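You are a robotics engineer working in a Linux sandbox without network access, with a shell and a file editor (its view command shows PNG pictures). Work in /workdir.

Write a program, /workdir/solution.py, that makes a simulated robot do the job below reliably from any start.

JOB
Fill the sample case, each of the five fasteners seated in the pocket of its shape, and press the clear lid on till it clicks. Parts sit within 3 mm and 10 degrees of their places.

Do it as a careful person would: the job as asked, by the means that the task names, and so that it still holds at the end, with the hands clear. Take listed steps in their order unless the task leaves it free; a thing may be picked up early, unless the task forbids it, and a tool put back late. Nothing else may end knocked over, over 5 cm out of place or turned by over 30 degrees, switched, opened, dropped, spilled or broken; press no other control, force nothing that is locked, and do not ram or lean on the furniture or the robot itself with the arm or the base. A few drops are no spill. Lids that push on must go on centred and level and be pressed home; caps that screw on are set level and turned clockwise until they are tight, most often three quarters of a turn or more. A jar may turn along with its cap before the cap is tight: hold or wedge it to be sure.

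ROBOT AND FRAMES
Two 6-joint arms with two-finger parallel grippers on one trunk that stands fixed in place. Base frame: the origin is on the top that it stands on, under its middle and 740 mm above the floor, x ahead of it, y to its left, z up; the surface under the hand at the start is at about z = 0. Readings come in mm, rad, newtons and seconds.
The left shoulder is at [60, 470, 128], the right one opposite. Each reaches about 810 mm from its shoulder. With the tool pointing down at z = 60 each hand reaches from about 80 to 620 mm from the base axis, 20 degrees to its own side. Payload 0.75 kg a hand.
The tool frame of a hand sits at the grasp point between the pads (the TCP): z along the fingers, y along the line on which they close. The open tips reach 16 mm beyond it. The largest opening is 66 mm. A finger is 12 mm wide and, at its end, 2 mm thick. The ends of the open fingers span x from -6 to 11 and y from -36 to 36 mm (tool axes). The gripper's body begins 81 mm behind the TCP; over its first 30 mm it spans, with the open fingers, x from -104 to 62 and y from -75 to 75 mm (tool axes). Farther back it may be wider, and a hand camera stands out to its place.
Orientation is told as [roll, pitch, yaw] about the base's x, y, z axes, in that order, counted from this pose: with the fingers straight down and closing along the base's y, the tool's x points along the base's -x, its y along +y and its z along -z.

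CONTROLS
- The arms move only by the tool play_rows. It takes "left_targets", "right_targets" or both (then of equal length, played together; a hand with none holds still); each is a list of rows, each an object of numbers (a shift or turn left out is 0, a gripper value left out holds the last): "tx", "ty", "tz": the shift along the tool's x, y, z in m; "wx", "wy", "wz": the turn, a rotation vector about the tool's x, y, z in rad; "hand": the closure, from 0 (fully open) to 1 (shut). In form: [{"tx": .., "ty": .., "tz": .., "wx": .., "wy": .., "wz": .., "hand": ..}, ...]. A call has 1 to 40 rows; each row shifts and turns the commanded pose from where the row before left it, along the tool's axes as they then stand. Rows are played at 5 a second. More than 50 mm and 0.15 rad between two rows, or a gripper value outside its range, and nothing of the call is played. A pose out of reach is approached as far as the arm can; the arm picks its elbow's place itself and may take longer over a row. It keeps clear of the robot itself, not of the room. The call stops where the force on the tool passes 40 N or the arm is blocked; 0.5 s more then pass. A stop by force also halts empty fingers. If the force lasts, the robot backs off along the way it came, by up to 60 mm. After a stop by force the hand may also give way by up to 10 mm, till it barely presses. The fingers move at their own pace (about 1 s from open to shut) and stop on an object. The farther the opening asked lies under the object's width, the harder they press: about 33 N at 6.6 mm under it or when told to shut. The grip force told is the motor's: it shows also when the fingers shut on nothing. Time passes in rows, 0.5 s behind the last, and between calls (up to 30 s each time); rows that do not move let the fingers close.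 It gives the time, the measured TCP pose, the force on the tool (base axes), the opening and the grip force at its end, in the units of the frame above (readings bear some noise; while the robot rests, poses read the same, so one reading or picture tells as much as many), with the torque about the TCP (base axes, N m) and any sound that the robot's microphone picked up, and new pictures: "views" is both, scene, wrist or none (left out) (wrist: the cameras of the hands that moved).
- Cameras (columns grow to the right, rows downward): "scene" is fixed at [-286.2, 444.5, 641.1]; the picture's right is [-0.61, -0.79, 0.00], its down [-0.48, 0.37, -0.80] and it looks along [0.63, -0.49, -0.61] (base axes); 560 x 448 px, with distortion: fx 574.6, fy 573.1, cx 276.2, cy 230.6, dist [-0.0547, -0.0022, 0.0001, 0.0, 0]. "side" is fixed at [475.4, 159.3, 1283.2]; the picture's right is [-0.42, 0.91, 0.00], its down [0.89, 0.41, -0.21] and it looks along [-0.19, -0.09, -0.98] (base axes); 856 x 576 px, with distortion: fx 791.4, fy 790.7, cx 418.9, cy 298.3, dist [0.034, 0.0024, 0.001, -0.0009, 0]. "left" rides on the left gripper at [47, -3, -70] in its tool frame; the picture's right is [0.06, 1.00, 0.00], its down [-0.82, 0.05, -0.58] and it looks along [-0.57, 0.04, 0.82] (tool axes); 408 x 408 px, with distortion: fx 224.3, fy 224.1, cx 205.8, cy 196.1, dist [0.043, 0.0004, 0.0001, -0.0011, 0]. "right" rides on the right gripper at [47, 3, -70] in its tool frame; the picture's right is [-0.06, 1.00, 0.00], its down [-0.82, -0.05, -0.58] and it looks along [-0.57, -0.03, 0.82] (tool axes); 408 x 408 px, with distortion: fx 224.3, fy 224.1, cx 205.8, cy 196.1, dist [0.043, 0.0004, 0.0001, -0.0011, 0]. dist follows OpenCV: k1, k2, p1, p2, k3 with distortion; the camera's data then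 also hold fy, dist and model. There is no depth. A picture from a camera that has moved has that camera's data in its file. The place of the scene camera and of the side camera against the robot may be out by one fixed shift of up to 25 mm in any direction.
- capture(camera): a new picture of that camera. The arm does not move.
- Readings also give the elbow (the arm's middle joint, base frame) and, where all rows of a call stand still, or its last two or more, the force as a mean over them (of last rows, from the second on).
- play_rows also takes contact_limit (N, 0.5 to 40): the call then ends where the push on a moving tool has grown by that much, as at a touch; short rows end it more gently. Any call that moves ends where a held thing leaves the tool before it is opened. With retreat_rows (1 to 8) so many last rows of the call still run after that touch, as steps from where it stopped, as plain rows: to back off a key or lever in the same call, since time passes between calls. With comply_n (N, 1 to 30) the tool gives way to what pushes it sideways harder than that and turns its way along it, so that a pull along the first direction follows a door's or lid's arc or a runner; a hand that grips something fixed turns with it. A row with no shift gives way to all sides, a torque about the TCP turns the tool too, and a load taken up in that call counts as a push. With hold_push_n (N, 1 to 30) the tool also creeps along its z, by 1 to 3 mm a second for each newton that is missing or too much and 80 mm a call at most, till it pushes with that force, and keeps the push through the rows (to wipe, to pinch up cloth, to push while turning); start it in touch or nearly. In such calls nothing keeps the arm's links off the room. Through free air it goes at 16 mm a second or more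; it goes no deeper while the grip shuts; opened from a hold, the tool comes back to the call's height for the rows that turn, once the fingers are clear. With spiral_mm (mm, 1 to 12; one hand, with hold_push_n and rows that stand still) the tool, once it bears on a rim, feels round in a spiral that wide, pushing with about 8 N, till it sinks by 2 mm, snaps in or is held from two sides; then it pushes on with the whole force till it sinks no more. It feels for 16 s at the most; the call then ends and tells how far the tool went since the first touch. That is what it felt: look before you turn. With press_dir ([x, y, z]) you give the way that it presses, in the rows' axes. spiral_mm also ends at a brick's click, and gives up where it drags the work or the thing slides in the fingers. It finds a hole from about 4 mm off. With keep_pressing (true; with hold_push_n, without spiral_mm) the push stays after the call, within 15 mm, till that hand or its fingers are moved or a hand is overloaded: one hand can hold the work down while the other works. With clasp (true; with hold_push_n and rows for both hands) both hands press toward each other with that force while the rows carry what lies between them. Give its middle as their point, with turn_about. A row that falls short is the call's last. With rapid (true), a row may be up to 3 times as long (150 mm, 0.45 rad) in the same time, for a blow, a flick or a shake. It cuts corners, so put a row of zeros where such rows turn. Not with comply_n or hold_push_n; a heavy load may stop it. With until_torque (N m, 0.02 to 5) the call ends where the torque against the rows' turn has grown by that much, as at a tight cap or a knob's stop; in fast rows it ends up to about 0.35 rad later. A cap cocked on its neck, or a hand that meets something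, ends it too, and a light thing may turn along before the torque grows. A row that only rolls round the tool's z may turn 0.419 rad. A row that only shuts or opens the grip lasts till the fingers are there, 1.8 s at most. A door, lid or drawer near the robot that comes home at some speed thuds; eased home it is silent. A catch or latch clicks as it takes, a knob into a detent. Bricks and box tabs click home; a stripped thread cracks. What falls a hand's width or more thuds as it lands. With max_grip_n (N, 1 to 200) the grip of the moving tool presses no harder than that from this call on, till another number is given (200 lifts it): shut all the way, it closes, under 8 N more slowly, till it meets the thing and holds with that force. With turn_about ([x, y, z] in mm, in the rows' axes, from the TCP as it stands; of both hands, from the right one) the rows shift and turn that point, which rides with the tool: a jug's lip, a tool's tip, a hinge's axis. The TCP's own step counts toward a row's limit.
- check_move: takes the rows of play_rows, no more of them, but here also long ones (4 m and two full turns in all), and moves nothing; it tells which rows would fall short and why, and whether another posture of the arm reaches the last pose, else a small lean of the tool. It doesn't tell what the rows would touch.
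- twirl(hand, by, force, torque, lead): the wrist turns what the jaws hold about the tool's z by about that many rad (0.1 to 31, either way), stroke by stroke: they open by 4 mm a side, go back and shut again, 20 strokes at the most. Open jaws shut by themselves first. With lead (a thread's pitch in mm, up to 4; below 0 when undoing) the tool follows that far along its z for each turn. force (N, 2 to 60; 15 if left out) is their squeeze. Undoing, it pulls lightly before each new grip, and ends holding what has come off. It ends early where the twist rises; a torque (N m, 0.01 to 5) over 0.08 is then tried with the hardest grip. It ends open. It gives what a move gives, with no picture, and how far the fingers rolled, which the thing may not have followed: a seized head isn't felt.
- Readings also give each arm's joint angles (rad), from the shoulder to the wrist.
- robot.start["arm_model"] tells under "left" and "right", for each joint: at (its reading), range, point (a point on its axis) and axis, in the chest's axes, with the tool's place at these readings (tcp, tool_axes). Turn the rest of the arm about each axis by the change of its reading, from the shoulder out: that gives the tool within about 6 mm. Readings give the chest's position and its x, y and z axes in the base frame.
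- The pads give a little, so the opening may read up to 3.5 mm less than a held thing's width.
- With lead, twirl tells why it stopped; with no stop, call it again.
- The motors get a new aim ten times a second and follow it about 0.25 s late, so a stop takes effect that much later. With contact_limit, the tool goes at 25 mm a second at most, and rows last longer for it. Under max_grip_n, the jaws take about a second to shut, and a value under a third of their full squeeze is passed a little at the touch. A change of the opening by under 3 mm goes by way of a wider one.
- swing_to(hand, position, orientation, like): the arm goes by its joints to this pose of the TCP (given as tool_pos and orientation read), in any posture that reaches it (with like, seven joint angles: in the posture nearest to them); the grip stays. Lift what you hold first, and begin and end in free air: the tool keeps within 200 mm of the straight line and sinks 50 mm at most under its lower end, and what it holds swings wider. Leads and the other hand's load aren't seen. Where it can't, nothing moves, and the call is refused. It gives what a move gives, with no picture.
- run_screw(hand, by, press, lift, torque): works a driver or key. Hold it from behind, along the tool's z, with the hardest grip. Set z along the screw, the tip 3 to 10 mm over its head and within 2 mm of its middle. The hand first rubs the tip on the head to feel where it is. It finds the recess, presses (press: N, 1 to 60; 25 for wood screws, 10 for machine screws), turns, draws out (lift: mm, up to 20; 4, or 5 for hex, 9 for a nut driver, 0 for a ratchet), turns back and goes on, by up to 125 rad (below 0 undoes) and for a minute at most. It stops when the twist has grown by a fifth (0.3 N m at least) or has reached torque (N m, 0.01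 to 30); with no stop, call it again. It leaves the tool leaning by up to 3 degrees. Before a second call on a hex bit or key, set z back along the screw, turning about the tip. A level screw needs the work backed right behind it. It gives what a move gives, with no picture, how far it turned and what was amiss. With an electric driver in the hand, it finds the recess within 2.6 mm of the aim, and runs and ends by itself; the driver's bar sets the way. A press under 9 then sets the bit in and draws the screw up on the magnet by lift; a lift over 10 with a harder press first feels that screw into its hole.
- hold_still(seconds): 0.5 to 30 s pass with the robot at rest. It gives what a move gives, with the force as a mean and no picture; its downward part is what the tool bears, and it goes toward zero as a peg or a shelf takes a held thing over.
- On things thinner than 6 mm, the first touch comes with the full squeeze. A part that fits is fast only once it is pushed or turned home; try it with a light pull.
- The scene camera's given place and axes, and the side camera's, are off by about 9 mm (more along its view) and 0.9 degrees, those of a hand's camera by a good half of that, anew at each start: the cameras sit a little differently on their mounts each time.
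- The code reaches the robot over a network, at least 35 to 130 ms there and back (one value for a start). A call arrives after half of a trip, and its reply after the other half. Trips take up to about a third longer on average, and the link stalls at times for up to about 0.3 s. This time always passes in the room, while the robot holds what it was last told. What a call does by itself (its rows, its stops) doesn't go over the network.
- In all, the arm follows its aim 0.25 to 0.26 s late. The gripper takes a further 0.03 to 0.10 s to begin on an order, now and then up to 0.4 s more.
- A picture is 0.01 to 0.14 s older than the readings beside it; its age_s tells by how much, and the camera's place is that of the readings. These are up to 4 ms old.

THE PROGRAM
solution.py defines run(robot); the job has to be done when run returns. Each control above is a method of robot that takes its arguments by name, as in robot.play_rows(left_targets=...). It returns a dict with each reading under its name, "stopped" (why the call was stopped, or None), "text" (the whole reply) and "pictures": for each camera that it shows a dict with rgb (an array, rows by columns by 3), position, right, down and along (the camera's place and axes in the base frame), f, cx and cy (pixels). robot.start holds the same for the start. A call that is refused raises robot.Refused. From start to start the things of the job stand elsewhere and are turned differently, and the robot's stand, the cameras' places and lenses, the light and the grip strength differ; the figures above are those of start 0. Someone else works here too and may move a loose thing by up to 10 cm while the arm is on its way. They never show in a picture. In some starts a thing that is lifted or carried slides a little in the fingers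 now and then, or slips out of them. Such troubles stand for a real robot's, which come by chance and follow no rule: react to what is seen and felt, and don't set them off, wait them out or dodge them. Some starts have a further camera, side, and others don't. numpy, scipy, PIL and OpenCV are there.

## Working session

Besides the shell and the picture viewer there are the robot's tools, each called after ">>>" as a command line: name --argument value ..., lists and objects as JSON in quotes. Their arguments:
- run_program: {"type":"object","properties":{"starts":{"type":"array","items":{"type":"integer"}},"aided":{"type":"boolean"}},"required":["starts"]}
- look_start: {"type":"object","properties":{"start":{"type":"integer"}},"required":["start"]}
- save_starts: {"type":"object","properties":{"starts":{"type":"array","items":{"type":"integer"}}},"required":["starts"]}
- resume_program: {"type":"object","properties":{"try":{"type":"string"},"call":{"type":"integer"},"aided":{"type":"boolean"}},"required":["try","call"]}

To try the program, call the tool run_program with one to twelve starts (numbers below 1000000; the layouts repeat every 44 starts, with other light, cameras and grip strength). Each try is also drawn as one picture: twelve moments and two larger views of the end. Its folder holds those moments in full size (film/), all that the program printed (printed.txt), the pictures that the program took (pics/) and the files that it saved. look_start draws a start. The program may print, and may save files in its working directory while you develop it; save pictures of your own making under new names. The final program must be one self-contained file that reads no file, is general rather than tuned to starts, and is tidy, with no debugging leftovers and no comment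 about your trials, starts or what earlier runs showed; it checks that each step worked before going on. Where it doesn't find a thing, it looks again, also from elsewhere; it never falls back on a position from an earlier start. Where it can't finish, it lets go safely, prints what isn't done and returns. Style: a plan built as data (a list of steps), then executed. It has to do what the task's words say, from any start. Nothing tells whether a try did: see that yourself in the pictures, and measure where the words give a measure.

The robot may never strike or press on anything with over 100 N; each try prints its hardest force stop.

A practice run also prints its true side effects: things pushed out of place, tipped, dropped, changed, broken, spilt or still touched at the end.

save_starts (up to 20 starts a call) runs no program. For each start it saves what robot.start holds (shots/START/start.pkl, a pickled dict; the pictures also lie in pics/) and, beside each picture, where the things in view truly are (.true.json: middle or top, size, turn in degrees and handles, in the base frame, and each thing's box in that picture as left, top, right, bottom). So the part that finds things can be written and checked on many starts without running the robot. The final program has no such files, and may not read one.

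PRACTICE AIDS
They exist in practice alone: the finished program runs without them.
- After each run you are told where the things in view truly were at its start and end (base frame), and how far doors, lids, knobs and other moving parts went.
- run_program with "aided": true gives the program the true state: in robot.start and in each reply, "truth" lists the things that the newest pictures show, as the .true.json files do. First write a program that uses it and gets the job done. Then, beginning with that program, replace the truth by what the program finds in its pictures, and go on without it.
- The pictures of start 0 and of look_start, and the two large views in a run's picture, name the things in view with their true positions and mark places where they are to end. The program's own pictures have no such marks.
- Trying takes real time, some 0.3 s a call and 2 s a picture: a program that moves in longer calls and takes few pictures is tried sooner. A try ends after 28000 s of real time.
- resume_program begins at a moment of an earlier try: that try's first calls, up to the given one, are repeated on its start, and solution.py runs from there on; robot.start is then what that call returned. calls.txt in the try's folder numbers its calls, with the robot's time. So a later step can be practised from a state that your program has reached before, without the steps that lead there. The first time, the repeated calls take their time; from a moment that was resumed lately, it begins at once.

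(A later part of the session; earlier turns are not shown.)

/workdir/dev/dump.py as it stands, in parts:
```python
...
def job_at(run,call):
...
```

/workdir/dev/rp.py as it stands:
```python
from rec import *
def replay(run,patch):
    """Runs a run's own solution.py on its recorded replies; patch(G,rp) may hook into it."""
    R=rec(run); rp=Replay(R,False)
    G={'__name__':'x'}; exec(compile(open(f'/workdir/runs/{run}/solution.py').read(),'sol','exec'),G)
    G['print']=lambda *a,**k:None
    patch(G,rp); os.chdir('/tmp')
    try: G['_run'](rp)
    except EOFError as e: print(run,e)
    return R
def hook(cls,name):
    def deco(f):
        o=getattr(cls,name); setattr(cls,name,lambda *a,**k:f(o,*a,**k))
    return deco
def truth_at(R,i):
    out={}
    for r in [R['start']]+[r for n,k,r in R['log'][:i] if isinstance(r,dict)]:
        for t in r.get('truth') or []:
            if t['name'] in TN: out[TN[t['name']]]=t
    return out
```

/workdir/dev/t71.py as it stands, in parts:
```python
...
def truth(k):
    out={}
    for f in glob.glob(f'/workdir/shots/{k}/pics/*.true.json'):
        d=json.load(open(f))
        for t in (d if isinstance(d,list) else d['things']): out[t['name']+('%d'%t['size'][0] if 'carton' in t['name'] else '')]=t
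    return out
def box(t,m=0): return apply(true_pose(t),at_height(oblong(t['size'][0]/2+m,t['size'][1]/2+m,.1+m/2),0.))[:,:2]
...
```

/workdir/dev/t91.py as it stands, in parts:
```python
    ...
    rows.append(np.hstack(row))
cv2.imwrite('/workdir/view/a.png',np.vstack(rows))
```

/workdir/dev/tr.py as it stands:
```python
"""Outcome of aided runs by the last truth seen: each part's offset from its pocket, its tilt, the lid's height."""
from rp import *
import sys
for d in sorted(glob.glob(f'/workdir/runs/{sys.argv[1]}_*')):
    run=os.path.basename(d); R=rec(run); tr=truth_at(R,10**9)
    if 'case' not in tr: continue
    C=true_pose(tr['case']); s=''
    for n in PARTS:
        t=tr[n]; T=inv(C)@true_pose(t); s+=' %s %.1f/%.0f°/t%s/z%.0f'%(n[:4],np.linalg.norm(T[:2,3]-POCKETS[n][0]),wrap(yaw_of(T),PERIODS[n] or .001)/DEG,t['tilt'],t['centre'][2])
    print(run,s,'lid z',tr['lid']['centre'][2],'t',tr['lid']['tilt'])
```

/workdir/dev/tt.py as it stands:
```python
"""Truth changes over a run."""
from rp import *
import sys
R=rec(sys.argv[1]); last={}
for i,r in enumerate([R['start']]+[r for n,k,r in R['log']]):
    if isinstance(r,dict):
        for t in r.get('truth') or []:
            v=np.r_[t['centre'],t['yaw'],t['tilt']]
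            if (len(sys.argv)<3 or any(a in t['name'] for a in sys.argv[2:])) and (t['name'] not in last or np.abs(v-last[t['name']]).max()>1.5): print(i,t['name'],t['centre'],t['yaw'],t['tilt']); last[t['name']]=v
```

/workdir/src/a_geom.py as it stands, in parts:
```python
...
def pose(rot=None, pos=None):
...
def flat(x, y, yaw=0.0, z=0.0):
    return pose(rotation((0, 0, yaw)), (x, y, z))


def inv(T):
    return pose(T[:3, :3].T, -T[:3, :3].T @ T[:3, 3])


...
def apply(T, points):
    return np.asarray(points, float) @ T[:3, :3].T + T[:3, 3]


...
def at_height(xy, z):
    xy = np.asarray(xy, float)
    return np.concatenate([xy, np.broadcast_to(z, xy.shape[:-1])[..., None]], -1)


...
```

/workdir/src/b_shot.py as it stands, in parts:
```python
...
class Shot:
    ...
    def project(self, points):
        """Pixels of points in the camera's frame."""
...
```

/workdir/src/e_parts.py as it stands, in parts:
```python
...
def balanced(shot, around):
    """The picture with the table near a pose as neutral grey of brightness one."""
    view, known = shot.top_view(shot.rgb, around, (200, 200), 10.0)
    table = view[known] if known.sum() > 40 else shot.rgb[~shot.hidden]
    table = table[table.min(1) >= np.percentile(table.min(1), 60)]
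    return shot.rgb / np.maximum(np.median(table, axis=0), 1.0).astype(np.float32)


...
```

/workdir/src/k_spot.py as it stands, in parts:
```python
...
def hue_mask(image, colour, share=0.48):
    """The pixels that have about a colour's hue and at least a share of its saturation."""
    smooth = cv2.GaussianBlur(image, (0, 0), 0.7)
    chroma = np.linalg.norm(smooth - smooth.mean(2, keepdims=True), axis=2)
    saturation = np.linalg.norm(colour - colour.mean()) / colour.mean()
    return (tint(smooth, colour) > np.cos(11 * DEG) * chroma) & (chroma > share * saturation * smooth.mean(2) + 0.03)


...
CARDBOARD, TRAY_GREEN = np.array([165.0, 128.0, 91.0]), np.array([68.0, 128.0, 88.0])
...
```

```bash
cd /workdir/dev; python3 tr.py 038; for r in 41 0 12; do echo == $r; grep -E "pick|opening|set down|>> se" ../runs/038_start$r/exp.txt | sed -E 's/ (buck|whee|two-|cube|ball|lid) [01]\.[0-9]+\/[0-9]+//g' | cut -c1-90 | paste -sd'|' | sed 's/  */ /g' | fold -w 3000; done; python3 tt.py 038_start41 carton | tr '\n' ';'
```

```text
038_start0  buck 0.5/-1°/t0/z22 whee 0.5/0°/t0/z22 two- 0.8/0°/t0/z22 cube 0.7/-1°/t0/z26 ball 2.3/0°/t0/z26 lid z 34.0 t 0
038_start12  buck 0.2/0°/t0/z22 whee 0.2/0°/t0/z22 two- 0.8/1°/t0/z22 cube 1.2/0°/t0/z26 ball 0.9/0°/t0/z26 lid z 34.0 t 0
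038_start41  buck 1.0/0°/t0/z22 whee 1.0/0°/t0/z22 two- 0.7/0°/t0/z22 cube 0.7/0°/t0/z26 ball 1.6/0°/t0/z26 lid z 34.0 t 0
== 41
65 pick buckle right (425,-53,-0,47°) lean 10 r 554 t=127|75 opening 31.0 tips 7.1 skew 27 w 32|95 set down buckle (278,-29,0,90°)|103 pick buckle left (277,-28,-0,89°) lean 10 r 543 t=185|115 opening 30.7 tips 7.5 skew 0 w 32|157 pick wheel left (167,245,0,161°) lean 0 r 249 t=240|161 opening 60.8 skew 27 w 33|161 >> seat the wheel: the wheel isn't where it was|178 pick wheel left (216,331,0,155°) lean 0 r 209 t=266|189 opening 32.9 tips 6.8 skew 0 w 33|232 pick two-hole left (560,6,0,137°) lean 38 r 682 t=328|254 opening 45.3 skew -27 w 20|254 >> seat the two-hole: the fingers missed the two-hole|262 pick two-hole left (559,6,0,138°) lean 30 r 681 t=368|272 opening 18.9 tips 6.4 skew 0 w 20|315 pick cube left (338,312,-0,22°) lean 0 r 319 t=432|326 opening 22.6 tips 7.8 skew 27 w 19|340 set down cube (356,287,0,0°)|350 pick cube left (354,288,0,-26°) lean 0 r 346 t=479|361 opening 17.7 tips 7.1 skew 0 w 19|405 pick ball right (523,-145,-0,-9°) lean 20 r 566 t=552|415 opening 17.1 tips 5.7 skew 0 w 19|472 pick lid left (421,102,-0,87°) lean 10 r 515 t=631|483 opening 13.3 tips 38.3 skew 27 w 14|500 set down lid (436,165,0,-151°)|504 pick lid left (434,167,0,-149°) lean 0 r 481 t=683|515 opening 13.3 tips 37.2 skew 0 w 14
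== 0
54 pick buckle left (154,167,0,118°) lean 0 r 317 t=81|65 opening 31.0 tips 5.3 skew 27 w 32|78 set down buckle (170,155,0,0°)|85 pick buckle left (170,156,0,0°) lean 0 r 332 t=129|97 opening 30.8 tips 4.4 skew 0 w 32|133 pick wheel left (256,352,0,-30°) lean 0 r 229 t=181|146 opening 36.1 tips 5.9 skew 27 w 33|158 set down wheel (254,352,0,-0°)|165 pick wheel left (252,353,0,-1°) lean 0 r 224 t=226|176 opening 32.8 tips 6.5 skew 0 w 33|220 pick two-hole left (429,259,0,169°) lean 0 r 425 t=288|230 opening 18.8 tips 7.4 skew 27 w 20|245 set down two-hole (413,276,0,0°)|255 pick two-hole left (411,276,0,0°) lean 0 r 400 t=345|266 opening 18.8 tips 6.7 skew 0 w 20|306 pick cube left (516,233,-0,61°) lean 10 r 514 t=401|318 opening 22.6 tips 7.7 skew -27 w 19|335 set down cube (491,234,0,-0°)|345 pick cube left (489,235,0,0°) lean 10 r 489 t=456|356 opening 18.0 tips 6.6 skew 0 w 19|422 pick ball right (360,-152,-0,-0°) lean 30 r 437 t=555|433 opening 17.3 tips 5.8 skew 0 w 19|501 pick lid left (484,93,-0,91°) lean 20 r 568 t=642|514 opening 13.4 tips 35.3 skew 27 w 14|532 set down lid (493,236,0,90°)|539 pick lid left (491,237,0,90°) lean 0 r 490 t=691|551 opening 13.3 tips 38.2 skew 0 w 14
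== 12
51 pick buckle left (501,-30,0,124°) lean 30 r 666 t=74|63 opening 30.7 tips 12.1 skew 27 w 32|83 set down buckle (393,130,0,179°)|90 pick buckle left (400,132,0,-179°) lean 0 r 479 t=124|103 opening 31.1 tips 5.9 skew 0 w 32|149 pick wheel left (370,337,0,-176°) lean 0 r 337 t=183|161 opening 36.3 tips 5.9 skew 27 w 33|175 set down wheel (355,329,0,-1°)|185 pick wheel left (354,330,0,-27°) lean 0 r 326 t=239|196 opening 32.9 tips 6.7 skew 0 w 33|250 pick two-hole right (280,-86,0,129°) lean 0 r 443 t=321|261 opening 19.2 tips 6.4 skew 27 w 20|277 set down two-hole (234,-29,0,90°)|282 pick two-hole left (233,-32,-0,90°) lean 10 r 531 t=369|293 opening 18.9 tips 7.3 skew 0 w 20|335 pick cube left (446,364,0,53°) lean 0 r 401 t=430|346 opening 22.6 tips 7.0 skew 27 w 19|362 set down cube (437,371,0,0°)|369 pick cube left (433,372,0,-26°) lean 0 r 386 t=480|381 opening 17.8 tips 6.7 skew 0 w 19|434 pick ball left (260,251,-0,-13°) lean 0 r 297 t=545|445 opening 17.4 tips 6.2 skew 0 w 19|507 pick lid left (496,138,-0,86°) lean 10 r 548 t=625|517 opening 14.1 tips 38.9 skew 27 w 14|531 set down lid (433,171,0,180°)|535 pick lid left (433,171,0,-180°) lean 0 r 478 t=674|547 opening 13.3 tips 38.0 skew 0 w 14
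0 stock carton [655.0, 150.0, 50.0] -93.0 0;6 stock carton [645.0, 420.0, 60.0] -88.0 0;7 stock carton [655.0, 150.0, 50.0] -93.0 0;7 stock carton [645.0, 420.0, 60.0] -88.0 0;8 stock carton [655.0, 150.0, 50.0] -93.0 0;8 stock carton [645.0, 420.0, 60.0] -88.0 0;11 stock carton [655.0, 150.0, 50.0] -93.0 0;12 stock carton [645.0, 420.0, 60.0] -88.0 0;12 stock carton [655.0, 150.0, 50.0] -93.0 0;13 stock carton [645.0, 420.0, 60.0] -88.0 0;13 stock carton [655.0, 150.0, 50.0] -93.0 0;14 stock carton [645.0, 420.0, 60.0] -88.0 0;14 stock carton [655.0, 150.0, 50.0] -93.0 0;15 stock carton [645.0, 420.0, 60.0] -88.0 0;15 stock carton [655.0, 150.0, 50.0] -93.0 0;16 stock carton [645.0, 420.0, 60.0] -88.0 0;16 stock carton [655.0, 150.0, 50.0] -93.0 0;23 stock carton [645.0, 420.0, 60.0] -88.0 0;24 stock carton [655.0, 150.0, 50.0] -93.0 0;24 stock carton [645.0, 420.0, 60.0] -88.0 0;25 stock carton [655.0, 150.0, 50.0] -93.0 0;26 stock carton [645.0, 420.0, 60.0] -88.0 0;26 stock carton [655.0, 150.0, 50.0] -93.0 0;27 stock carton [645.0, 420.0, 60.0] -88.0 0;27 stock carton [655.0, 150.0, 50.0] -93.0 0;28 stock carton [645.0, 420.0, 60.0] -88.0 0;28 stock carton [655.0, 150.0, 50.0] -93.0 0;29 stock carton [645.0, 420.0, 60.0] -88.0 0;29 stock carton [655.0, 150.0, 50.0] -93.0 0;30 stock carton [645.0, 420.0, 60.0] -88.0 0;30 stock carton [655.0, 150.0, 50.0] -93.0 0;34 stock carton [645.0, 420.0, 60.0] -88.0 0;35 stock carton [655.0, 150.0, 50.0] -93.0 0;35 stock carton [645.0, 420.0, 60.0] -88.0 0;36 stock carton [655.0, 150.0, 50.0] -93.0 0;36 stock carton [645.0, 420.0, 60.0] -88.0 0;37 stock carton [655.0, 150.0, 50.0] -93.0 0;38 stock carton [645.0, 420.0, 60.0] -88.0 0;38 stock carton [655.0, 150.0, 50.0] -93.0 0;39 stock carton [645.0, 420.0, 60.0] -88.0 0;39 stock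 carton [655.0, 150.0, 50.0] -93.0 0;40 stock carton [645.0, 420.0, 60.0] -88.0 0;40 stock carton [655.0, 150.0, 50.0] -93.0 0;41 stock carton [645.0, 420.0, 60.0] -88.0 0;41 stock carton [655.0, 150.0, 50.0] -93.0 0;42 stock carton [645.0, 420.0, 60.0] -88.0 0;42 stock carton [655.0, 150.0, 50.0] -93.0 0;43 stock carton [645.0, 420.0, 60.0] -88.0 0;43 stock carton [655.0, 150.0, 50.0] -93.0 0;44 stock carton [645.0, 420.0, 60.0] -88.0 0;44 stock carton [655.0, 150.0, 50.0] -93.0 0;47 stock carton [645.0, 420.0, 60.0] -88.0 0;47 stock carton [655.0, 150.0, 50.0] -93.0 0;48 stock carton [645.0, 420.0, 60.0] -88.0 0;48 stock carton [655.0, 150.0, 50.0] -93.0 0;49 stock carton [645.0, 420.0, 60.0] -88.0 0;49 stock carton [655.0, 150.0, 50.0] -93.0 0;50 stock carton [645.0, 420.0, 60.0] -88.0 0;50 stock carton [655.0, 150.0, 50.0] -93.0 0;51 stock carton [645.0, 420.0, 60.0] -88.0 0;51 stock carton [655.0, 150.0, 50.0] -93.0 0;52 stock carton [645.0, 420.0, 60.0] -88.0 0;52 stock carton [655.0, 150.0, 50.0] -93.0 0;56 stock carton [645.0, 420.0, 60.0] -88.0 0;57 stock carton [655.0, 150.0, 50.0] -93.0 0;57 stock carton [645.0, 420.0, 60.0] -88.0 0;58 stock carton [655.0, 150.0, 50.0] -93.0 0;59 stock carton [645.0, 420.0, 60.0] -88.0 0;59 stock carton [655.0, 150.0, 50.0] -93.0 0;60 stock carton [645.0, 420.0, 60.0] -88.0 0;60 stock carton [655.0, 150.0, 50.0] -93.0 0;61 stock carton [645.0, 420.0, 60.0] -88.0 0;61 stock carton [655.0, 150.0, 50.0] -93.0 0;62 stock carton [645.0, 420.0, 60.0] -88.0 0;62 stock carton [655.0, 150.0, 50.0] -93.0 0;63 stock carton [645.0, 420.0, 60.0] -88.0 0;63 stock carton [655.0, 150.0, 50.0] -93.0 0;64 stock carton [645.0, 420.0, 60.0] -88.0 0;64 stock carton [655.0, 150.0, 50.0] -93.0 0;65 stock carton [645.0, 420.0, 60.0] -88.0 0;65 stock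 carton [655.0, 150.0, 50.0] -93.0 0;66 stock carton [645.0, 420.0, 60.0] -88.0 0;67 stock carton [655.0, 150.0, 50.0] -93.0 0;67 stock carton [645.0, 420.0, 60.0] -88.0 0;68 stock carton [655.0, 150.0, 50.0] -93.0 0;68 stock carton [645.0, 420.0, 60.0] -88.0 0;69 stock carton [655.0, 150.0, 50.0] -93.0 0;69 stock carton [645.0, 420.0, 60.0] -88.0 0;70 stock carton [655.0, 150.0, 50.0] -93.0 0;70 stock carton [645.0, 420.0, 60.0] -88.0 0;71 stock carton [655.0, 150.0, 50.0] -93.0 0;71 stock carton [645.0, 420.0, 60.0] -88.0 0;72 stock carton [655.0, 150.0, 50.0] -93.0 0;72 stock carton [645.0, 420.0, 60.0] -88.0 0;73 stock carton [655.0, 150.0, 50.0] -93.0 0;73 stock carton [645.0, 420.0, 60.0] -88.0 0;74 stock carton [655.0, 150.0, 50.0] -93.0 0;74 stock carton [645.0, 420.0, 60.0] -88.0 0;75 stock carton [655.0, 150.0, 50.0] -93.0 0;75 stock carton [645.0, 420.0, 60.0] -88.0 0;76 stock carton [655.0, 150.0, 50.0] -93.0 0;76 stock carton [645.0, 420.0, 60.0] -88.0 0;77 stock carton [655.0, 150.0, 50.0] -93.0 0;78 stock carton [645.0, 420.0, 60.0] -88.0 0;78 stock carton [655.0, 150.0, 50.0] -93.0 0;79 stock carton [645.0, 420.0, 60.0] -88.0 0;79 stock carton [655.0, 150.0, 50.0] -93.0 0;80 stock carton [645.0, 420.0, 60.0] -88.0 0;80 stock carton [655.0, 150.0, 50.0] -93.0 0;81 stock carton [645.0, 420.0, 60.0] -88.0 0;81 stock carton [655.0, 150.0, 50.0] -93.0 0;82 stock carton [645.0, 420.0, 60.0] -88.0 0;82 stock carton [655.0, 150.0, 50.0] -93.0 0;83 stock carton [645.0, 420.0, 60.0] -88.0 0;83 stock carton [655.0, 150.0, 50.0] -93.0 0;84 stock carton [645.0, 420.0, 60.0] -88.0 0;84 stock carton [655.0, 150.0, 50.0] -93.0 0;85 stock carton [645.0, 420.0, 60.0] -88.0 0;85 stock carton [655.0, 150.0, 50.0] -93.0 0;86 stock carton [645.0, 420.0, 60.0] -88.0 0;86 stock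 carton [655.0, 150.0, 50.0] -93.0 0;87 stock carton [645.0, 420.0, 60.0] -88.0 0;87 stock carton [655.0, 150.0, 50.0] -93.0 0;88 stock carton [645.0, 420.0, 60.0] -88.0 0;88 stock carton [655.0, 150.0, 50.0] -93.0 0;89 stock carton [645.0, 420.0, 60.0] -88.0 0;89 stock carton [655.0, 150.0, 50.0] -93.0 0;90 stock carton [645.0, 420.0, 60.0] -88.0 0;90 stock carton [655.0, 150.0, 50.0] -93.0 0;91 stock carton [645.0, 420.0, 60.0] -88.0 0;91 stock carton [655.0, 150.0, 50.0] -93.0 0;92 stock carton [645.0, 420.0, 60.0] -88.0 0;92 stock carton [655.0, 150.0, 50.0] -93.0 0;93 stock carton [645.0, 420.0, 60.0] -88.0 0;93 stock carton [655.0, 150.0, 50.0] -93.0 0;94 stock carton [645.0, 420.0, 60.0] -88.0 0;94 stock carton [655.0, 150.0, 50.0] -93.0 0;95 stock carton [645.0, 420.0, 60.0] -88.0 0;95 stock carton [655.0, 150.0, 50.0] -93.0 0;96 stock carton [645.0, 420.0, 60.0] -88.0 0;96 stock carton [655.0, 150.0, 50.0] -93.0 0;97 stock carton [645.0, 420.0, 60.0] -88.0 0;97 stock carton [655.0, 150.0, 50.0] -93.0 0;101 stock carton [645.0, 420.0, 60.0] -88.0 0;102 stock carton [655.0, 150.0, 50.0] -93.0 0;102 stock carton [645.0, 420.0, 60.0] -88.0 0;103 stock carton [655.0, 150.0, 50.0] -93.0 0;103 stock carton [645.0, 420.0, 60.0] -88.0 0;104 stock carton [655.0, 150.0, 50.0] -93.0 0;173 stock carton [645.0, 420.0, 60.0] -88.0 0;176 stock carton [655.0, 150.0, 50.0] -93.0 0;179 stock carton [645.0, 420.0, 60.0] -88.0 0;191 stock carton [655.0, 150.0, 50.0] -93.0 0;227 stock carton [645.0, 420.0, 60.0] -88.0 0;228 stock carton [655.0, 150.0, 50.0] -93.0 0;228 stock carton [645.0, 420.0, 60.0] -88.0 0;229 stock carton [655.0, 150.0, 50.0] -93.0 0;229 stock carton [645.0, 420.0, 60.0] -88.0 0;230 stock carton [655.0, 150.0, 50.0] -93.0 0;230 stock carton [645.0, 420.0, 60.0]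 -88.0 0;231 stock carton [655.0, 150.0, 50.0] -93.0 0;231 stock carton [645.0, 420.0, 60.0] -88.0 0;232 stock carton [655.0, 150.0, 50.0] -93.0 0;232 stock carton [645.0, 420.0, 60.0] -88.0 0;233 stock carton [655.0, 150.0, 50.0] -93.0 0;233 stock carton [645.0, 420.0, 60.0] -88.0 0;234 stock carton [655.0, 150.0, 50.0] -93.0 0;234 stock carton [645.0, 420.0, 60.0] -88.0 0;235 stock carton [656.0, 149.0, 49.0] -93.0 0;235 stock carton [645.0, 420.0, 60.0] -88.0 0;236 stock carton [656.0, 149.0, 49.0] -93.0 0;236 stock carton [645.0, 420.0, 60.0] -88.0 0;237 stock carton [656.0, 149.0, 49.0] -93.0 0;237 stock carton [645.0, 420.0, 60.0] -88.0 0;238 stock carton [656.0, 149.0, 49.0] -93.0 0;238 stock carton [645.0, 420.0, 60.0] -88.0 0;239 stock carton [656.0, 149.0, 49.0] -92.0 0;239 stock carton [645.0, 420.0, 60.0] -88.0 0;240 stock carton [656.0, 149.0, 49.0] -92.0 0;240 stock carton [645.0, 420.0, 60.0] -88.0 0;241 stock carton [656.0, 149.0, 50.0] -93.0 0;241 stock carton [645.0, 420.0, 60.0] -88.0 0;242 stock carton [656.0, 149.0, 50.0] -93.0 0;242 stock carton [645.0, 420.0, 60.0] -88.0 0;243 stock carton [656.0, 149.0, 50.0] -93.0 1;243 stock carton [645.0, 420.0, 60.0] -88.0 0;244 stock carton [655.0, 149.0, 51.0] -93.0 1;244 stock carton [645.0, 420.0, 60.0] -88.0 0;245 stock carton [655.0, 149.0, 51.0] -93.0 1;245 stock carton [645.0, 420.0, 60.0] -88.0 0;246 stock carton [655.0, 149.0, 51.0] -93.0 1;246 stock carton [645.0, 420.0, 60.0] -88.0 0;247 stock carton [656.0, 149.0, 50.0] -93.0 0;247 stock carton [645.0, 420.0, 60.0] -88.0 0;248 stock carton [656.0, 149.0, 50.0] -93.0 0;248 stock carton [645.0, 420.0, 60.0] -88.0 0;249 stock carton [656.0, 149.0, 50.0] -93.0 0;249 stock carton [645.0, 420.0, 60.0] -88.0 0;250 stock carton [656.0, 149.0, 50.0] -93.0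 0;250 stock carton [645.0, 420.0, 60.0] -88.0 0;251 stock carton [655.0, 149.0, 50.0] -93.0 0;251 stock carton [645.0, 420.0, 60.0] -88.0 0;252 stock carton [655.0, 149.0, 50.0] -93.0 0;252 stock carton [645.0, 420.0, 60.0] -88.0 0;253 stock carton [655.0, 149.0, 50.0] -93.0 0;253 stock carton [645.0, 420.0, 60.0] -88.0 0;254 stock carton [655.0, 149.0, 50.0] -93.0 0;254 stock carton [645.0, 420.0, 60.0] -88.0 0;255 stock carton [655.0, 149.0, 50.0] -93.0 0;255 stock carton [645.0, 420.0, 60.0] -88.0 0;256 stock carton [655.0, 149.0, 50.0] -93.0 0;256 stock carton [645.0, 420.0, 60.0] -88.0 0;257 stock carton [655.0, 149.0, 50.0] -93.0 0;257 stock carton [645.0, 420.0, 60.0] -88.0 0;258 stock carton [655.0, 149.0, 50.0] -93.0 0;258 stock carton [645.0, 420.0, 60.0] -88.0 0;259 stock carton [655.0, 149.0, 50.0] -93.0 0;259 stock carton [645.0, 420.0, 60.0] -88.0 0;260 stock carton [655.0, 149.0, 50.0] -93.0 0;260 stock carton [645.0, 420.0, 60.0] -88.0 0;261 stock carton [655.0, 149.0, 50.0] -93.0 0;261 stock carton [645.0, 420.0, 60.0] -88.0 0;262 stock carton [655.0, 149.0, 50.0] -93.0 0;262 stock carton [645.0, 420.0, 60.0] -88.0 0;263 stock carton [655.0, 149.0, 50.0] -93.0 0;263 stock carton [645.0, 420.0, 60.0] -88.0 0;264 stock carton [655.0, 149.0, 50.0] -93.0 0;264 stock carton [645.0, 420.0, 60.0] -88.0 0;265 stock carton [655.0, 149.0, 50.0] -93.0 0;265 stock carton [645.0, 420.0, 60.0] -88.0 0;266 stock carton [655.0, 149.0, 50.0] -93.0 0;266 stock carton [645.0, 420.0, 60.0] -88.0 0;267 stock carton [655.0, 149.0, 50.0] -93.0 0;267 stock carton [645.0, 420.0, 60.0] -88.0 0;268 stock carton [655.0, 149.0, 50.0] -93.0 0;268 stock carton [645.0, 420.0, 60.0] -88.0 0;269 stock carton [655.0, 149.0, 50.0] -93.0 0;269 stock carton [645.0, 420.0, 60.0] -88.0 0;270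 stock carton [655.0, 149.0, 50.0] -93.0 0;270 stock carton [645.0, 420.0, 60.0] -88.0 0;271 stock carton [655.0, 149.0, 50.0] -93.0 0;271 stock carton [645.0, 420.0, 60.0] -88.0 0;272 stock carton [655.0, 149.0, 50.0] -93.0 0;272 stock carton [645.0, 420.0, 60.0] -88.0 0;273 stock carton [655.0, 149.0, 50.0] -93.0 0;273 stock carton [645.0, 420.0, 60.0] -88.0 0;307 stock carton [655.0, 149.0, 50.0] -93.0 0;308 stock carton [645.0, 420.0, 60.0] -88.0 0;308 stock carton [655.0, 149.0, 50.0] -93.0 0;309 stock carton [645.0, 420.0, 60.0] -88.0 0;309 stock carton [655.0, 149.0, 50.0] -93.0 0;313 stock carton [645.0, 420.0, 60.0] -88.0 0;314 stock carton [655.0, 149.0, 50.0] -93.0 0;314 stock carton [645.0, 420.0, 60.0] -88.0 0;315 stock carton [655.0, 149.0, 50.0] -93.0 0;315 stock carton [645.0, 420.0, 60.0] -88.0 0;316 stock carton [655.0, 149.0, 50.0] -93.0 0;317 stock carton [645.0, 420.0, 60.0] -88.0 0;317 stock carton [655.0, 149.0, 50.0] -93.0 0;318 stock carton [645.0, 420.0, 60.0] -88.0 0;318 stock carton [655.0, 149.0, 50.0] -93.0 0;319 stock carton [645.0, 420.0, 60.0] -88.0 0;319 stock carton [655.0, 149.0, 50.0] -93.0 0;320 stock carton [645.0, 420.0, 60.0] -88.0 0;320 stock carton [655.0, 149.0, 50.0] -93.0 0;321 stock carton [645.0, 420.0, 60.0] -88.0 0;321 stock carton [655.0, 149.0, 50.0] -93.0 0;322 stock carton [645.0, 420.0, 60.0] -88.0 0;322 stock carton [655.0, 149.0, 50.0] -93.0 0;323 stock carton [645.0, 420.0, 60.0] -88.0 0;323 stock carton [655.0, 149.0, 50.0] -93.0 0;324 stock carton [645.0, 420.0, 60.0] -88.0 0;324 stock carton [655.0, 149.0, 50.0] -93.0 0;325 stock carton [645.0, 420.0, 60.0] -88.0 0;325 stock carton [655.0, 149.0, 50.0] -93.0 0;326 stock carton [645.0, 420.0, 60.0] -88.0 0;326 stock carton [655.0, 149.0, 50.0] -93.0 0;327 stock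 carton [645.0, 420.0, 60.0] -88.0 0;327 stock carton [655.0, 149.0, 50.0] -93.0 0;328 stock carton [645.0, 420.0, 60.0] -88.0 0;328 stock carton [655.0, 149.0, 50.0] -93.0 0;329 stock carton [645.0, 420.0, 60.0] -88.0 0;329 stock carton [655.0, 149.0, 50.0] -93.0 0;330 stock carton [645.0, 420.0, 60.0] -88.0 0;330 stock carton [655.0, 149.0, 50.0] -93.0 0;331 stock carton [645.0, 420.0, 60.0] -88.0 0;331 stock carton [655.0, 149.0, 50.0] -93.0 0;332 stock carton [645.0, 420.0, 60.0] -88.0 0;332 stock carton [655.0, 149.0, 50.0] -93.0 0;333 stock carton [645.0, 420.0, 60.0] -88.0 0;333 stock carton [655.0, 149.0, 50.0] -93.0 0;334 stock carton [645.0, 420.0, 60.0] -88.0 0;334 stock carton [655.0, 149.0, 50.0] -93.0 0;335 stock carton [645.0, 420.0, 60.0] -88.0 0;335 stock carton [655.0, 149.0, 50.0] -93.0 0;336 stock carton [645.0, 420.0, 60.0] -88.0 0;336 stock carton [655.0, 149.0, 50.0] -93.0 0;337 stock carton [645.0, 420.0, 60.0] -88.0 0;337 stock carton [655.0, 149.0, 50.0] -93.0 0;338 stock carton [645.0, 420.0, 60.0] -88.0 0;338 stock carton [655.0, 149.0, 50.0] -93.0 0;339 stock carton [645.0, 420.0, 60.0] -88.0 0;339 stock carton [655.0, 149.0, 50.0] -93.0 0;340 stock carton [645.0, 420.0, 60.0] -88.0 0;340 stock carton [655.0, 149.0, 50.0] -93.0 0;341 stock carton [645.0, 420.0, 60.0] -88.0 0;341 stock carton [655.0, 149.0, 50.0] -93.0 0;342 stock carton [645.0, 420.0, 60.0] -88.0 0;342 stock carton [655.0, 149.0, 50.0] -93.0 0;343 stock carton [645.0, 420.0, 60.0] -88.0 0;343 stock carton [655.0, 149.0, 50.0] -93.0 0;344 stock carton [645.0, 420.0, 60.0] -88.0 0;344 stock carton [655.0, 149.0, 50.0] -93.0 0;348 stock carton [645.0, 420.0, 60.0] -88.0 0;349 stock carton [655.0, 149.0, 50.0] -93.0 0;349 stock carton [645.0, 420.0, 60.0] -88.0 0;350 stock carton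 [655.0, 149.0, 50.0] -93.0 0;350 stock carton [645.0, 420.0, 60.0] -88.0 0;351 stock carton [655.0, 149.0, 50.0] -93.0 0;352 stock carton [645.0, 420.0, 60.0] -88.0 0;352 stock carton [655.0, 149.0, 50.0] -93.0 0;353 stock carton [645.0, 420.0, 60.0] -88.0 0;353 stock carton [655.0, 149.0, 50.0] -93.0 0;354 stock carton [645.0, 420.0, 60.0] -88.0 0;354 stock carton [655.0, 149.0, 50.0] -93.0 0;355 stock carton [645.0, 420.0, 60.0] -88.0 0;355 stock carton [655.0, 149.0, 50.0] -93.0 0;356 stock carton [645.0, 420.0, 60.0] -88.0 0;356 stock carton [655.0, 149.0, 50.0] -93.0 0;357 stock carton [645.0, 420.0, 60.0] -88.0 0;357 stock carton [655.0, 149.0, 50.0] -93.0 0;358 stock carton [645.0, 420.0, 60.0] -88.0 0;358 stock carton [655.0, 149.0, 50.0] -93.0 0;359 stock carton [645.0, 420.0, 60.0] -88.0 0;359 stock carton [655.0, 149.0, 50.0] -93.0 0;360 stock carton [645.0, 420.0, 60.0] -88.0 0;360 stock carton [655.0, 149.0, 50.0] -93.0 0;361 stock carton [645.0, 420.0, 60.0] -88.0 0;361 stock carton [655.0, 149.0, 50.0] -93.0 0;362 stock carton [645.0, 420.0, 60.0] -88.0 0;362 stock carton [655.0, 149.0, 50.0] -93.0 0;396 stock carton [645.0, 420.0, 60.0] -88.0 0;396 stock carton [655.0, 149.0, 50.0] -93.0 0;397 stock carton [645.0, 420.0, 60.0] -88.0 0;397 stock carton [655.0, 149.0, 50.0] -93.0 0;398 stock carton [645.0, 420.0, 60.0] -88.0 0;398 stock carton [655.0, 149.0, 50.0] -93.0 0;399 stock carton [645.0, 420.0, 60.0] -88.0 0;399 stock carton [655.0, 149.0, 50.0] -93.0 0;400 stock carton [645.0, 420.0, 60.0] -88.0 0;400 stock carton [655.0, 149.0, 50.0] -93.0 0;401 stock carton [645.0, 420.0, 60.0] -88.0 0;401 stock carton [655.0, 149.0, 50.0] -93.0 0;402 stock carton [645.0, 420.0, 60.0] -88.0 0;403 stock carton [655.0, 149.0, 50.0] -93.0 0;403 stock carton [645.0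, 420.0, 60.0] -88.0 0;404 stock carton [655.0, 149.0, 50.0] -93.0 0;405 stock carton [645.0, 420.0, 60.0] -88.0 0;405 stock carton [655.0, 149.0, 50.0] -93.0 0;406 stock carton [645.0, 420.0, 60.0] -88.0 0;407 stock carton [655.0, 149.0, 50.0] -93.0 0;407 stock carton [645.0, 420.0, 60.0] -88.0 0;408 stock carton [655.0, 149.0, 50.0] -93.0 0;408 stock carton [645.0, 420.0, 60.0] -88.0 0;409 stock carton [655.0, 149.0, 50.0] -93.0 0;409 stock carton [645.0, 420.0, 60.0] -88.0 0;410 stock carton [655.0, 149.0, 50.0] -93.0 0;410 stock carton [645.0, 420.0, 60.0] -88.0 0;411 stock carton [655.0, 149.0, 50.0] -93.0 0;411 stock carton [645.0, 420.0, 60.0] -88.0 0;412 stock carton [655.0, 149.0, 50.0] -93.0 0;412 stock carton [645.0, 420.0, 60.0] -88.0 0;413 stock carton [655.0, 149.0, 50.0] -93.0 0;413 stock carton [645.0, 420.0, 60.0] -88.0 0;414 stock carton [655.0, 149.0, 50.0] -93.0 0;414 stock carton [645.0, 420.0, 60.0] -88.0 0;415 stock carton [655.0, 149.0, 50.0] -93.0 0;415 stock carton [645.0, 420.0, 60.0] -88.0 0;416 stock carton [655.0, 149.0, 50.0] -93.0 0;416 stock carton [645.0, 420.0, 60.0] -88.0 0;417 stock carton [655.0, 149.0, 50.0] -93.0 0;418 stock carton [645.0, 420.0, 60.0] -88.0 0;418 stock carton [655.0, 149.0, 50.0] -93.0 0;419 stock carton [645.0, 420.0, 60.0] -88.0 0;419 stock carton [655.0, 149.0, 50.0] -93.0 0;420 stock carton [645.0, 420.0, 60.0] -88.0 0;420 stock carton [655.0, 149.0, 50.0] -93.0 0;421 stock carton [645.0, 420.0, 60.0] -88.0 0;421 stock carton [655.0, 149.0, 50.0] -93.0 0;422 stock carton [645.0, 420.0, 60.0] -88.0 0;422 stock carton [655.0, 149.0, 50.0] -93.0 0;423 stock carton [645.0, 420.0, 60.0] -88.0 0;423 stock carton [655.0, 149.0, 50.0] -93.0 0;424 stock carton [645.0, 420.0, 60.0] -88.0 0;424 stock carton [655.0, 149.0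, 50.0] -93.0 0;425 stock carton [645.0, 420.0, 60.0] -88.0 0;425 stock carton [655.0, 149.0, 50.0] -93.0 0;426 stock carton [645.0, 420.0, 60.0] -88.0 0;426 stock carton [655.0, 149.0, 50.0] -93.0 0;427 stock carton [645.0, 420.0, 60.0] -88.0 0;427 stock carton [655.0, 149.0, 50.0] -93.0 0;428 stock carton [645.0, 420.0, 60.0] -88.0 0;428 stock carton [655.0, 149.0, 50.0] -93.0 0;429 stock carton [645.0, 420.0, 60.0] -88.0 0;429 stock carton [655.0, 149.0, 50.0] -93.0 0;430 stock carton [645.0, 420.0, 60.0] -88.0 0;430 stock carton [655.0, 149.0, 50.0] -93.0 0;431 stock carton [645.0, 420.0, 60.0] -88.0 0;431 stock carton [655.0, 149.0, 50.0] -93.0 0;432 stock carton [645.0, 420.0, 60.0] -88.0 0;432 stock carton [655.0, 149.0, 50.0] -93.0 0;433 stock carton [645.0, 420.0, 60.0] -88.0 0;433 stock carton [655.0, 149.0, 50.0] -93.0 0;434 stock carton [645.0, 420.0, 60.0] -88.0 0;434 stock carton [655.0, 149.0, 50.0] -93.0 0;435 stock carton [645.0, 420.0, 60.0] -88.0 0;435 stock carton [655.0, 149.0, 50.0] -93.0 0;436 stock carton [645.0, 420.0, 60.0] -88.0 0;436 stock carton [655.0, 149.0, 50.0] -93.0 0;437 stock carton [645.0, 420.0, 60.0] -88.0 0;437 stock carton [655.0, 149.0, 50.0] -93.0 0;438 stock carton [645.0, 420.0, 60.0] -88.0 0;438 stock carton [655.0, 149.0, 50.0] -93.0 0;439 stock carton [645.0, 420.0, 60.0] -88.0 0;439 stock carton [655.0, 149.0, 50.0] -93.0 0;440 stock carton [645.0, 420.0, 60.0] -88.0 0;440 stock carton [655.0, 149.0, 50.0] -93.0 0;441 stock carton [645.0, 420.0, 60.0] -88.0 0;441 stock carton [655.0, 149.0, 50.0] -93.0 0;442 stock carton [645.0, 420.0, 60.0] -88.0 0;442 stock carton [655.0, 149.0, 50.0] -93.0 0;443 stock carton [645.0, 420.0, 60.0] -88.0 0;443 stock carton [655.0, 149.0, 50.0] -93.0 0;444 stock carton [645.0, 420.0, 60.0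] -88.0 0;444 stock carton [655.0, 149.0, 50.0] -93.0 0;445 stock carton [645.0, 420.0, 60.0] -88.0 0;445 stock carton [655.0, 149.0, 50.0] -93.0 0;446 stock carton [645.0, 420.0, 60.0] -88.0 0;446 stock carton [655.0, 149.0, 50.0] -93.0 0;447 stock carton [645.0, 420.0, 60.0] -88.0 0;447 stock carton [655.0, 149.0, 50.0] -93.0 0;448 stock carton [645.0, 420.0, 60.0] -88.0 0;448 stock carton [655.0, 149.0, 50.0] -93.0 0;449 stock carton [645.0, 420.0, 60.0] -88.0 0;449 stock carton [655.0, 149.0, 50.0] -93.0 0;450 stock carton [645.0, 420.0, 60.0] -88.0 0;450 stock carton [655.0, 149.0, 50.0] -93.0 0;451 stock carton [645.0, 420.0, 60.0] -88.0 0;451 stock carton [655.0, 149.0, 50.0] -93.0 0;452 stock carton [645.0, 420.0, 60.0] -88.0 0;452 stock carton [655.0, 149.0, 50.0] -93.0 0;453 stock carton [645.0, 420.0, 60.0] -88.0 0;453 stock carton [655.0, 149.0, 50.0] -93.0 0;454 stock carton [645.0, 420.0, 60.0] -88.0 0;454 stock carton [655.0, 149.0, 50.0] -93.0 0;455 stock carton [645.0, 420.0, 60.0] -88.0 0;456 stock carton [655.0, 149.0, 50.0] -93.0 0;456 stock carton [645.0, 420.0, 60.0] -88.0 0;457 stock carton [655.0, 149.0, 50.0] -93.0 0;457 stock carton [645.0, 420.0, 60.0] -88.0 0;467 stock carton [655.0, 149.0, 50.0] -93.0 0;470 stock carton [645.0, 420.0, 60.0] -88.0 0;471 stock carton [655.0, 149.0, 50.0] -93.0 0;471 stock carton [645.0, 420.0, 60.0] -88.0 0;472 stock carton [655.0, 149.0, 50.0] -93.0 0;472 stock carton [645.0, 420.0, 60.0] -88.0 0;473 stock carton [655.0, 149.0, 50.0] -93.0 0;473 stock carton [645.0, 420.0, 60.0] -88.0 0;474 stock carton [655.0, 149.0, 50.0] -93.0 0;474 stock carton [645.0, 420.0, 60.0] -88.0 0;475 stock carton [655.0, 149.0, 50.0] -93.0 0;475 stock carton [645.0, 420.0, 60.0] -88.0 0;476 stock carton [655.0, 149.0, 50.0] -93.0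 0;476 stock carton [645.0, 420.0, 60.0] -88.0 0;477 stock carton [655.0, 149.0, 50.0] -93.0 0;477 stock carton [645.0, 420.0, 60.0] -88.0 0;478 stock carton [655.0, 149.0, 50.0] -93.0 0;478 stock carton [645.0, 420.0, 60.0] -88.0 0;479 stock carton [655.0, 149.0, 50.0] -93.0 0;479 stock carton [645.0, 420.0, 60.0] -88.0 0;480 stock carton [655.0, 149.0, 50.0] -93.0 0;480 stock carton [645.0, 420.0, 60.0] -88.0 0;481 stock carton [655.0, 149.0, 50.0] -93.0 0;481 stock carton [645.0, 420.0, 60.0] -88.0 0;482 stock carton [655.0, 149.0, 50.0] -93.0 0;482 stock carton [645.0, 420.0, 60.0] -88.0 0;483 stock carton [655.0, 149.0, 50.0] -93.0 0;483 stock carton [645.0, 420.0, 60.0] -88.0 0;484 stock carton [655.0, 149.0, 50.0] -93.0 0;484 stock carton [645.0, 420.0, 60.0] -88.0 0;485 stock carton [655.0, 149.0, 50.0] -93.0 0;485 stock carton [645.0, 420.0, 60.0] -88.0 0;486 stock carton [655.0, 149.0, 50.0] -93.0 0;486 stock carton [645.0, 420.0, 60.0] -88.0 0;487 stock carton [655.0, 149.0, 50.0] -93.0 0;487 stock carton [645.0, 420.0, 60.0] -88.0 0;488 stock carton [655.0, 149.0, 50.0] -93.0 0;488 stock carton [645.0, 420.0, 60.0] -88.0 0;489 stock carton [655.0, 149.0, 50.0] -93.0 0;489 stock carton [645.0, 420.0, 60.0] -88.0 0;490 stock carton [655.0, 149.0, 50.0] -93.0 0;490 stock carton [645.0, 420.0, 60.0] -88.0 0;491 stock carton [655.0, 149.0, 50.0] -93.0 0;491 stock carton [645.0, 420.0, 60.0] -88.0 0;492 stock carton [655.0, 149.0, 50.0] -93.0 0;492 stock carton [645.0, 420.0, 60.0] -88.0 0;493 stock carton [655.0, 149.0, 50.0] -93.0 0;493 stock carton [645.0, 420.0, 60.0] -88.0 0;494 stock carton [655.0, 149.0, 50.0] -93.0 0;494 stock carton [645.0, 420.0, 60.0] -88.0 0;495 stock carton [655.0, 149.0, 50.0] -93.0 0;495 stock carton [645.0, 420.0, 60.0] -88.0 0;496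 stock carton [655.0, 149.0, 50.0] -93.0 0;496 stock carton [645.0, 420.0, 60.0] -88.0 0;497 stock carton [655.0, 149.0, 50.0] -93.0 0;497 stock carton [645.0, 420.0, 60.0] -88.0 0;498 stock carton [655.0, 149.0, 50.0] -93.0 0;498 stock carton [645.0, 420.0, 60.0] -88.0 0;499 stock carton [655.0, 149.0, 50.0] -93.0 0;499 stock carton [645.0, 420.0, 60.0] -88.0 0;500 stock carton [655.0, 149.0, 50.0] -93.0 0;500 stock carton [645.0, 420.0, 60.0] -88.0 0;501 stock carton [655.0, 149.0, 50.0] -93.0 0;501 stock carton [645.0, 420.0, 60.0] -88.0 0;502 stock carton [655.0, 149.0, 50.0] -93.0 0;502 stock carton [645.0, 420.0, 60.0] -88.0 0;503 stock carton [655.0, 149.0, 50.0] -93.0 0;503 stock carton [645.0, 420.0, 60.0] -88.0 0;504 stock carton [655.0, 149.0, 50.0] -93.0 0;504 stock carton [645.0, 420.0, 60.0] -88.0 0;505 stock carton [655.0, 149.0, 50.0] -93.0 0;505 stock carton [645.0, 420.0, 60.0] -88.0 0;506 stock carton [655.0, 149.0, 50.0] -93.0 0;506 stock carton [645.0, 420.0, 60.0] -88.0 0;507 stock carton [655.0, 149.0, 50.0] -93.0 0;507 stock carton [645.0, 420.0, 60.0] -88.0 0;508 stock carton [655.0, 149.0, 50.0] -93.0 0;508 stock carton [645.0, 420.0, 60.0] -88.0 0;509 stock carton [655.0, 149.0, 50.0] -93.0 0;509 stock carton [645.0, 420.0, 60.0] -88.0 0;510 stock carton [655.0, 149.0, 50.0] -93.0 0;510 stock carton [645.0, 420.0, 60.0] -88.0 0;511 stock carton [655.0, 149.0, 50.0] -93.0 0;511 stock carton [645.0, 420.0, 60.0] -88.0 0;512 stock carton [655.0, 149.0, 50.0] -93.0 0;512 stock carton [645.0, 420.0, 60.0] -88.0 0;513 stock carton [655.0, 149.0, 50.0] -93.0 0;513 stock carton [645.0, 420.0, 60.0] -88.0 0;514 stock carton [655.0, 149.0, 50.0] -93.0 0;514 stock carton [645.0, 420.0, 60.0] -88.0 0;515 stock carton [655.0, 149.0, 50.0] -93.0 0;515 stock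 carton [645.0, 420.0, 60.0] -88.0 0;516 stock carton [655.0, 149.0, 50.0] -93.0 0;516 stock carton [645.0, 420.0, 60.0] -88.0 0;517 stock carton [655.0, 149.0, 50.0] -93.0 0;562 stock carton [645.0, 420.0, 60.0] -88.0 0;562 stock carton [655.0, 149.0, 50.0] -93.0 0;
```

```bash
cd /workdir/dev; sed -i "s/^            v=np.r_/            t=dict(t,name=t['name']+str(int(t['size'][0]))); v=np.r_/" tt.py; python3 tt.py 038_start0 sample | tr '\n' ';' | cut -c1-700; echo; cat > t92.py <<'E'
from dump import *
from t71 import truth,box
import sys
ims=[]
for run in sys.argv[1:]:
    k=int(run.split('start')[1]); J=job_at(run,0); im=np.full((440,330,3),255,np.uint8)
    px=lambda o:np.rint(np.c_[o[:,0]-150,550-o[:,1]]*.5).astype(np.int32)
    for n,t in truth(k).items(): cv2.polylines(im,[px(box(t))],True,(0,0,0),1)
    for o,h in J.room.furniture: cv2.polylines(im,[px(o)],True,(0,0,255),1)
    cv2.putText(im,run,(5,15),0,.5,(255,0,0)); ims.append(im)
cv2.imwrite('/workdir/view/a.png',np.hstack(ims))
E
timeout 300 python3 t92.py 038_start41 038_start0 038_start12 037_start37
```

```text
0 sample case200 [331.0, 87.0, 11.0] -101.0 0;512 sample case200 [324.0, 87.0, 11.0] -98.0 0;516 sample case200 [322.0, 87.0, 11.0] -97.0 0;
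```

View /workdir/view/a.png

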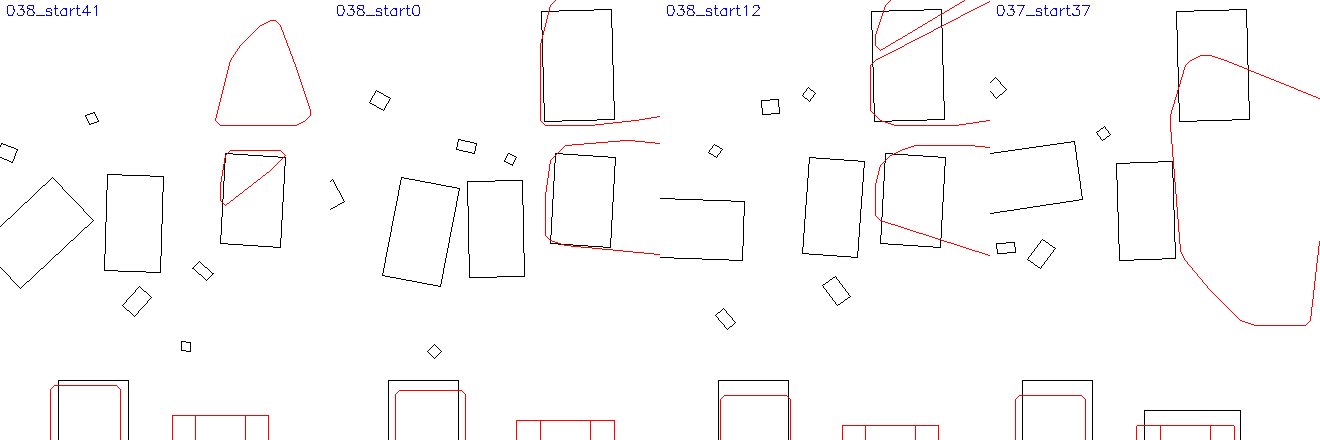

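```bash
cd /workdir/dev; cat > t91.py <<'E'
from dump import *
from t71 import truth,box
rows=[]
for run in ['038_start41','038_start12','037_start37']:
    k=int(run.split('start')[1]); J=job_at(run,0); row=[]
    for a,s in (J.wide_shots*2)[:4]:
        im=balanced(s,flat(*s.pose[:2,3])); m=hue_mask(im,CARDBOARD)
        v=(s.rgb[...,::-1]).astype(np.uint8).copy(); c,_=cv2.findContours(m.astype(np.uint8),cv2.RETR_LIST,cv2.CHAIN_APPROX_NONE); cv2.drawContours(v,c,-1,(255,0,255),1)
        for n,t in truth(k).items():
            if 'carton' in n: cv2.polylines(v,[s.project(apply(inv(s.pose),at_height(box(t),0.))).astype(np.int32)],True,(0,255,255),1)
        cv2.putText(v,a.hand,(5,20),0,.7,(0,0,255),2); row.append(cv2.resize(v,(320,320),interpolation=cv2.INTER_AREA))
    rows.append(np.hstack(row))
cv2.imwrite('/workdir/view/a.png',np.vstack(rows))
E
python3 t91.py
```

```text
(no output)
```

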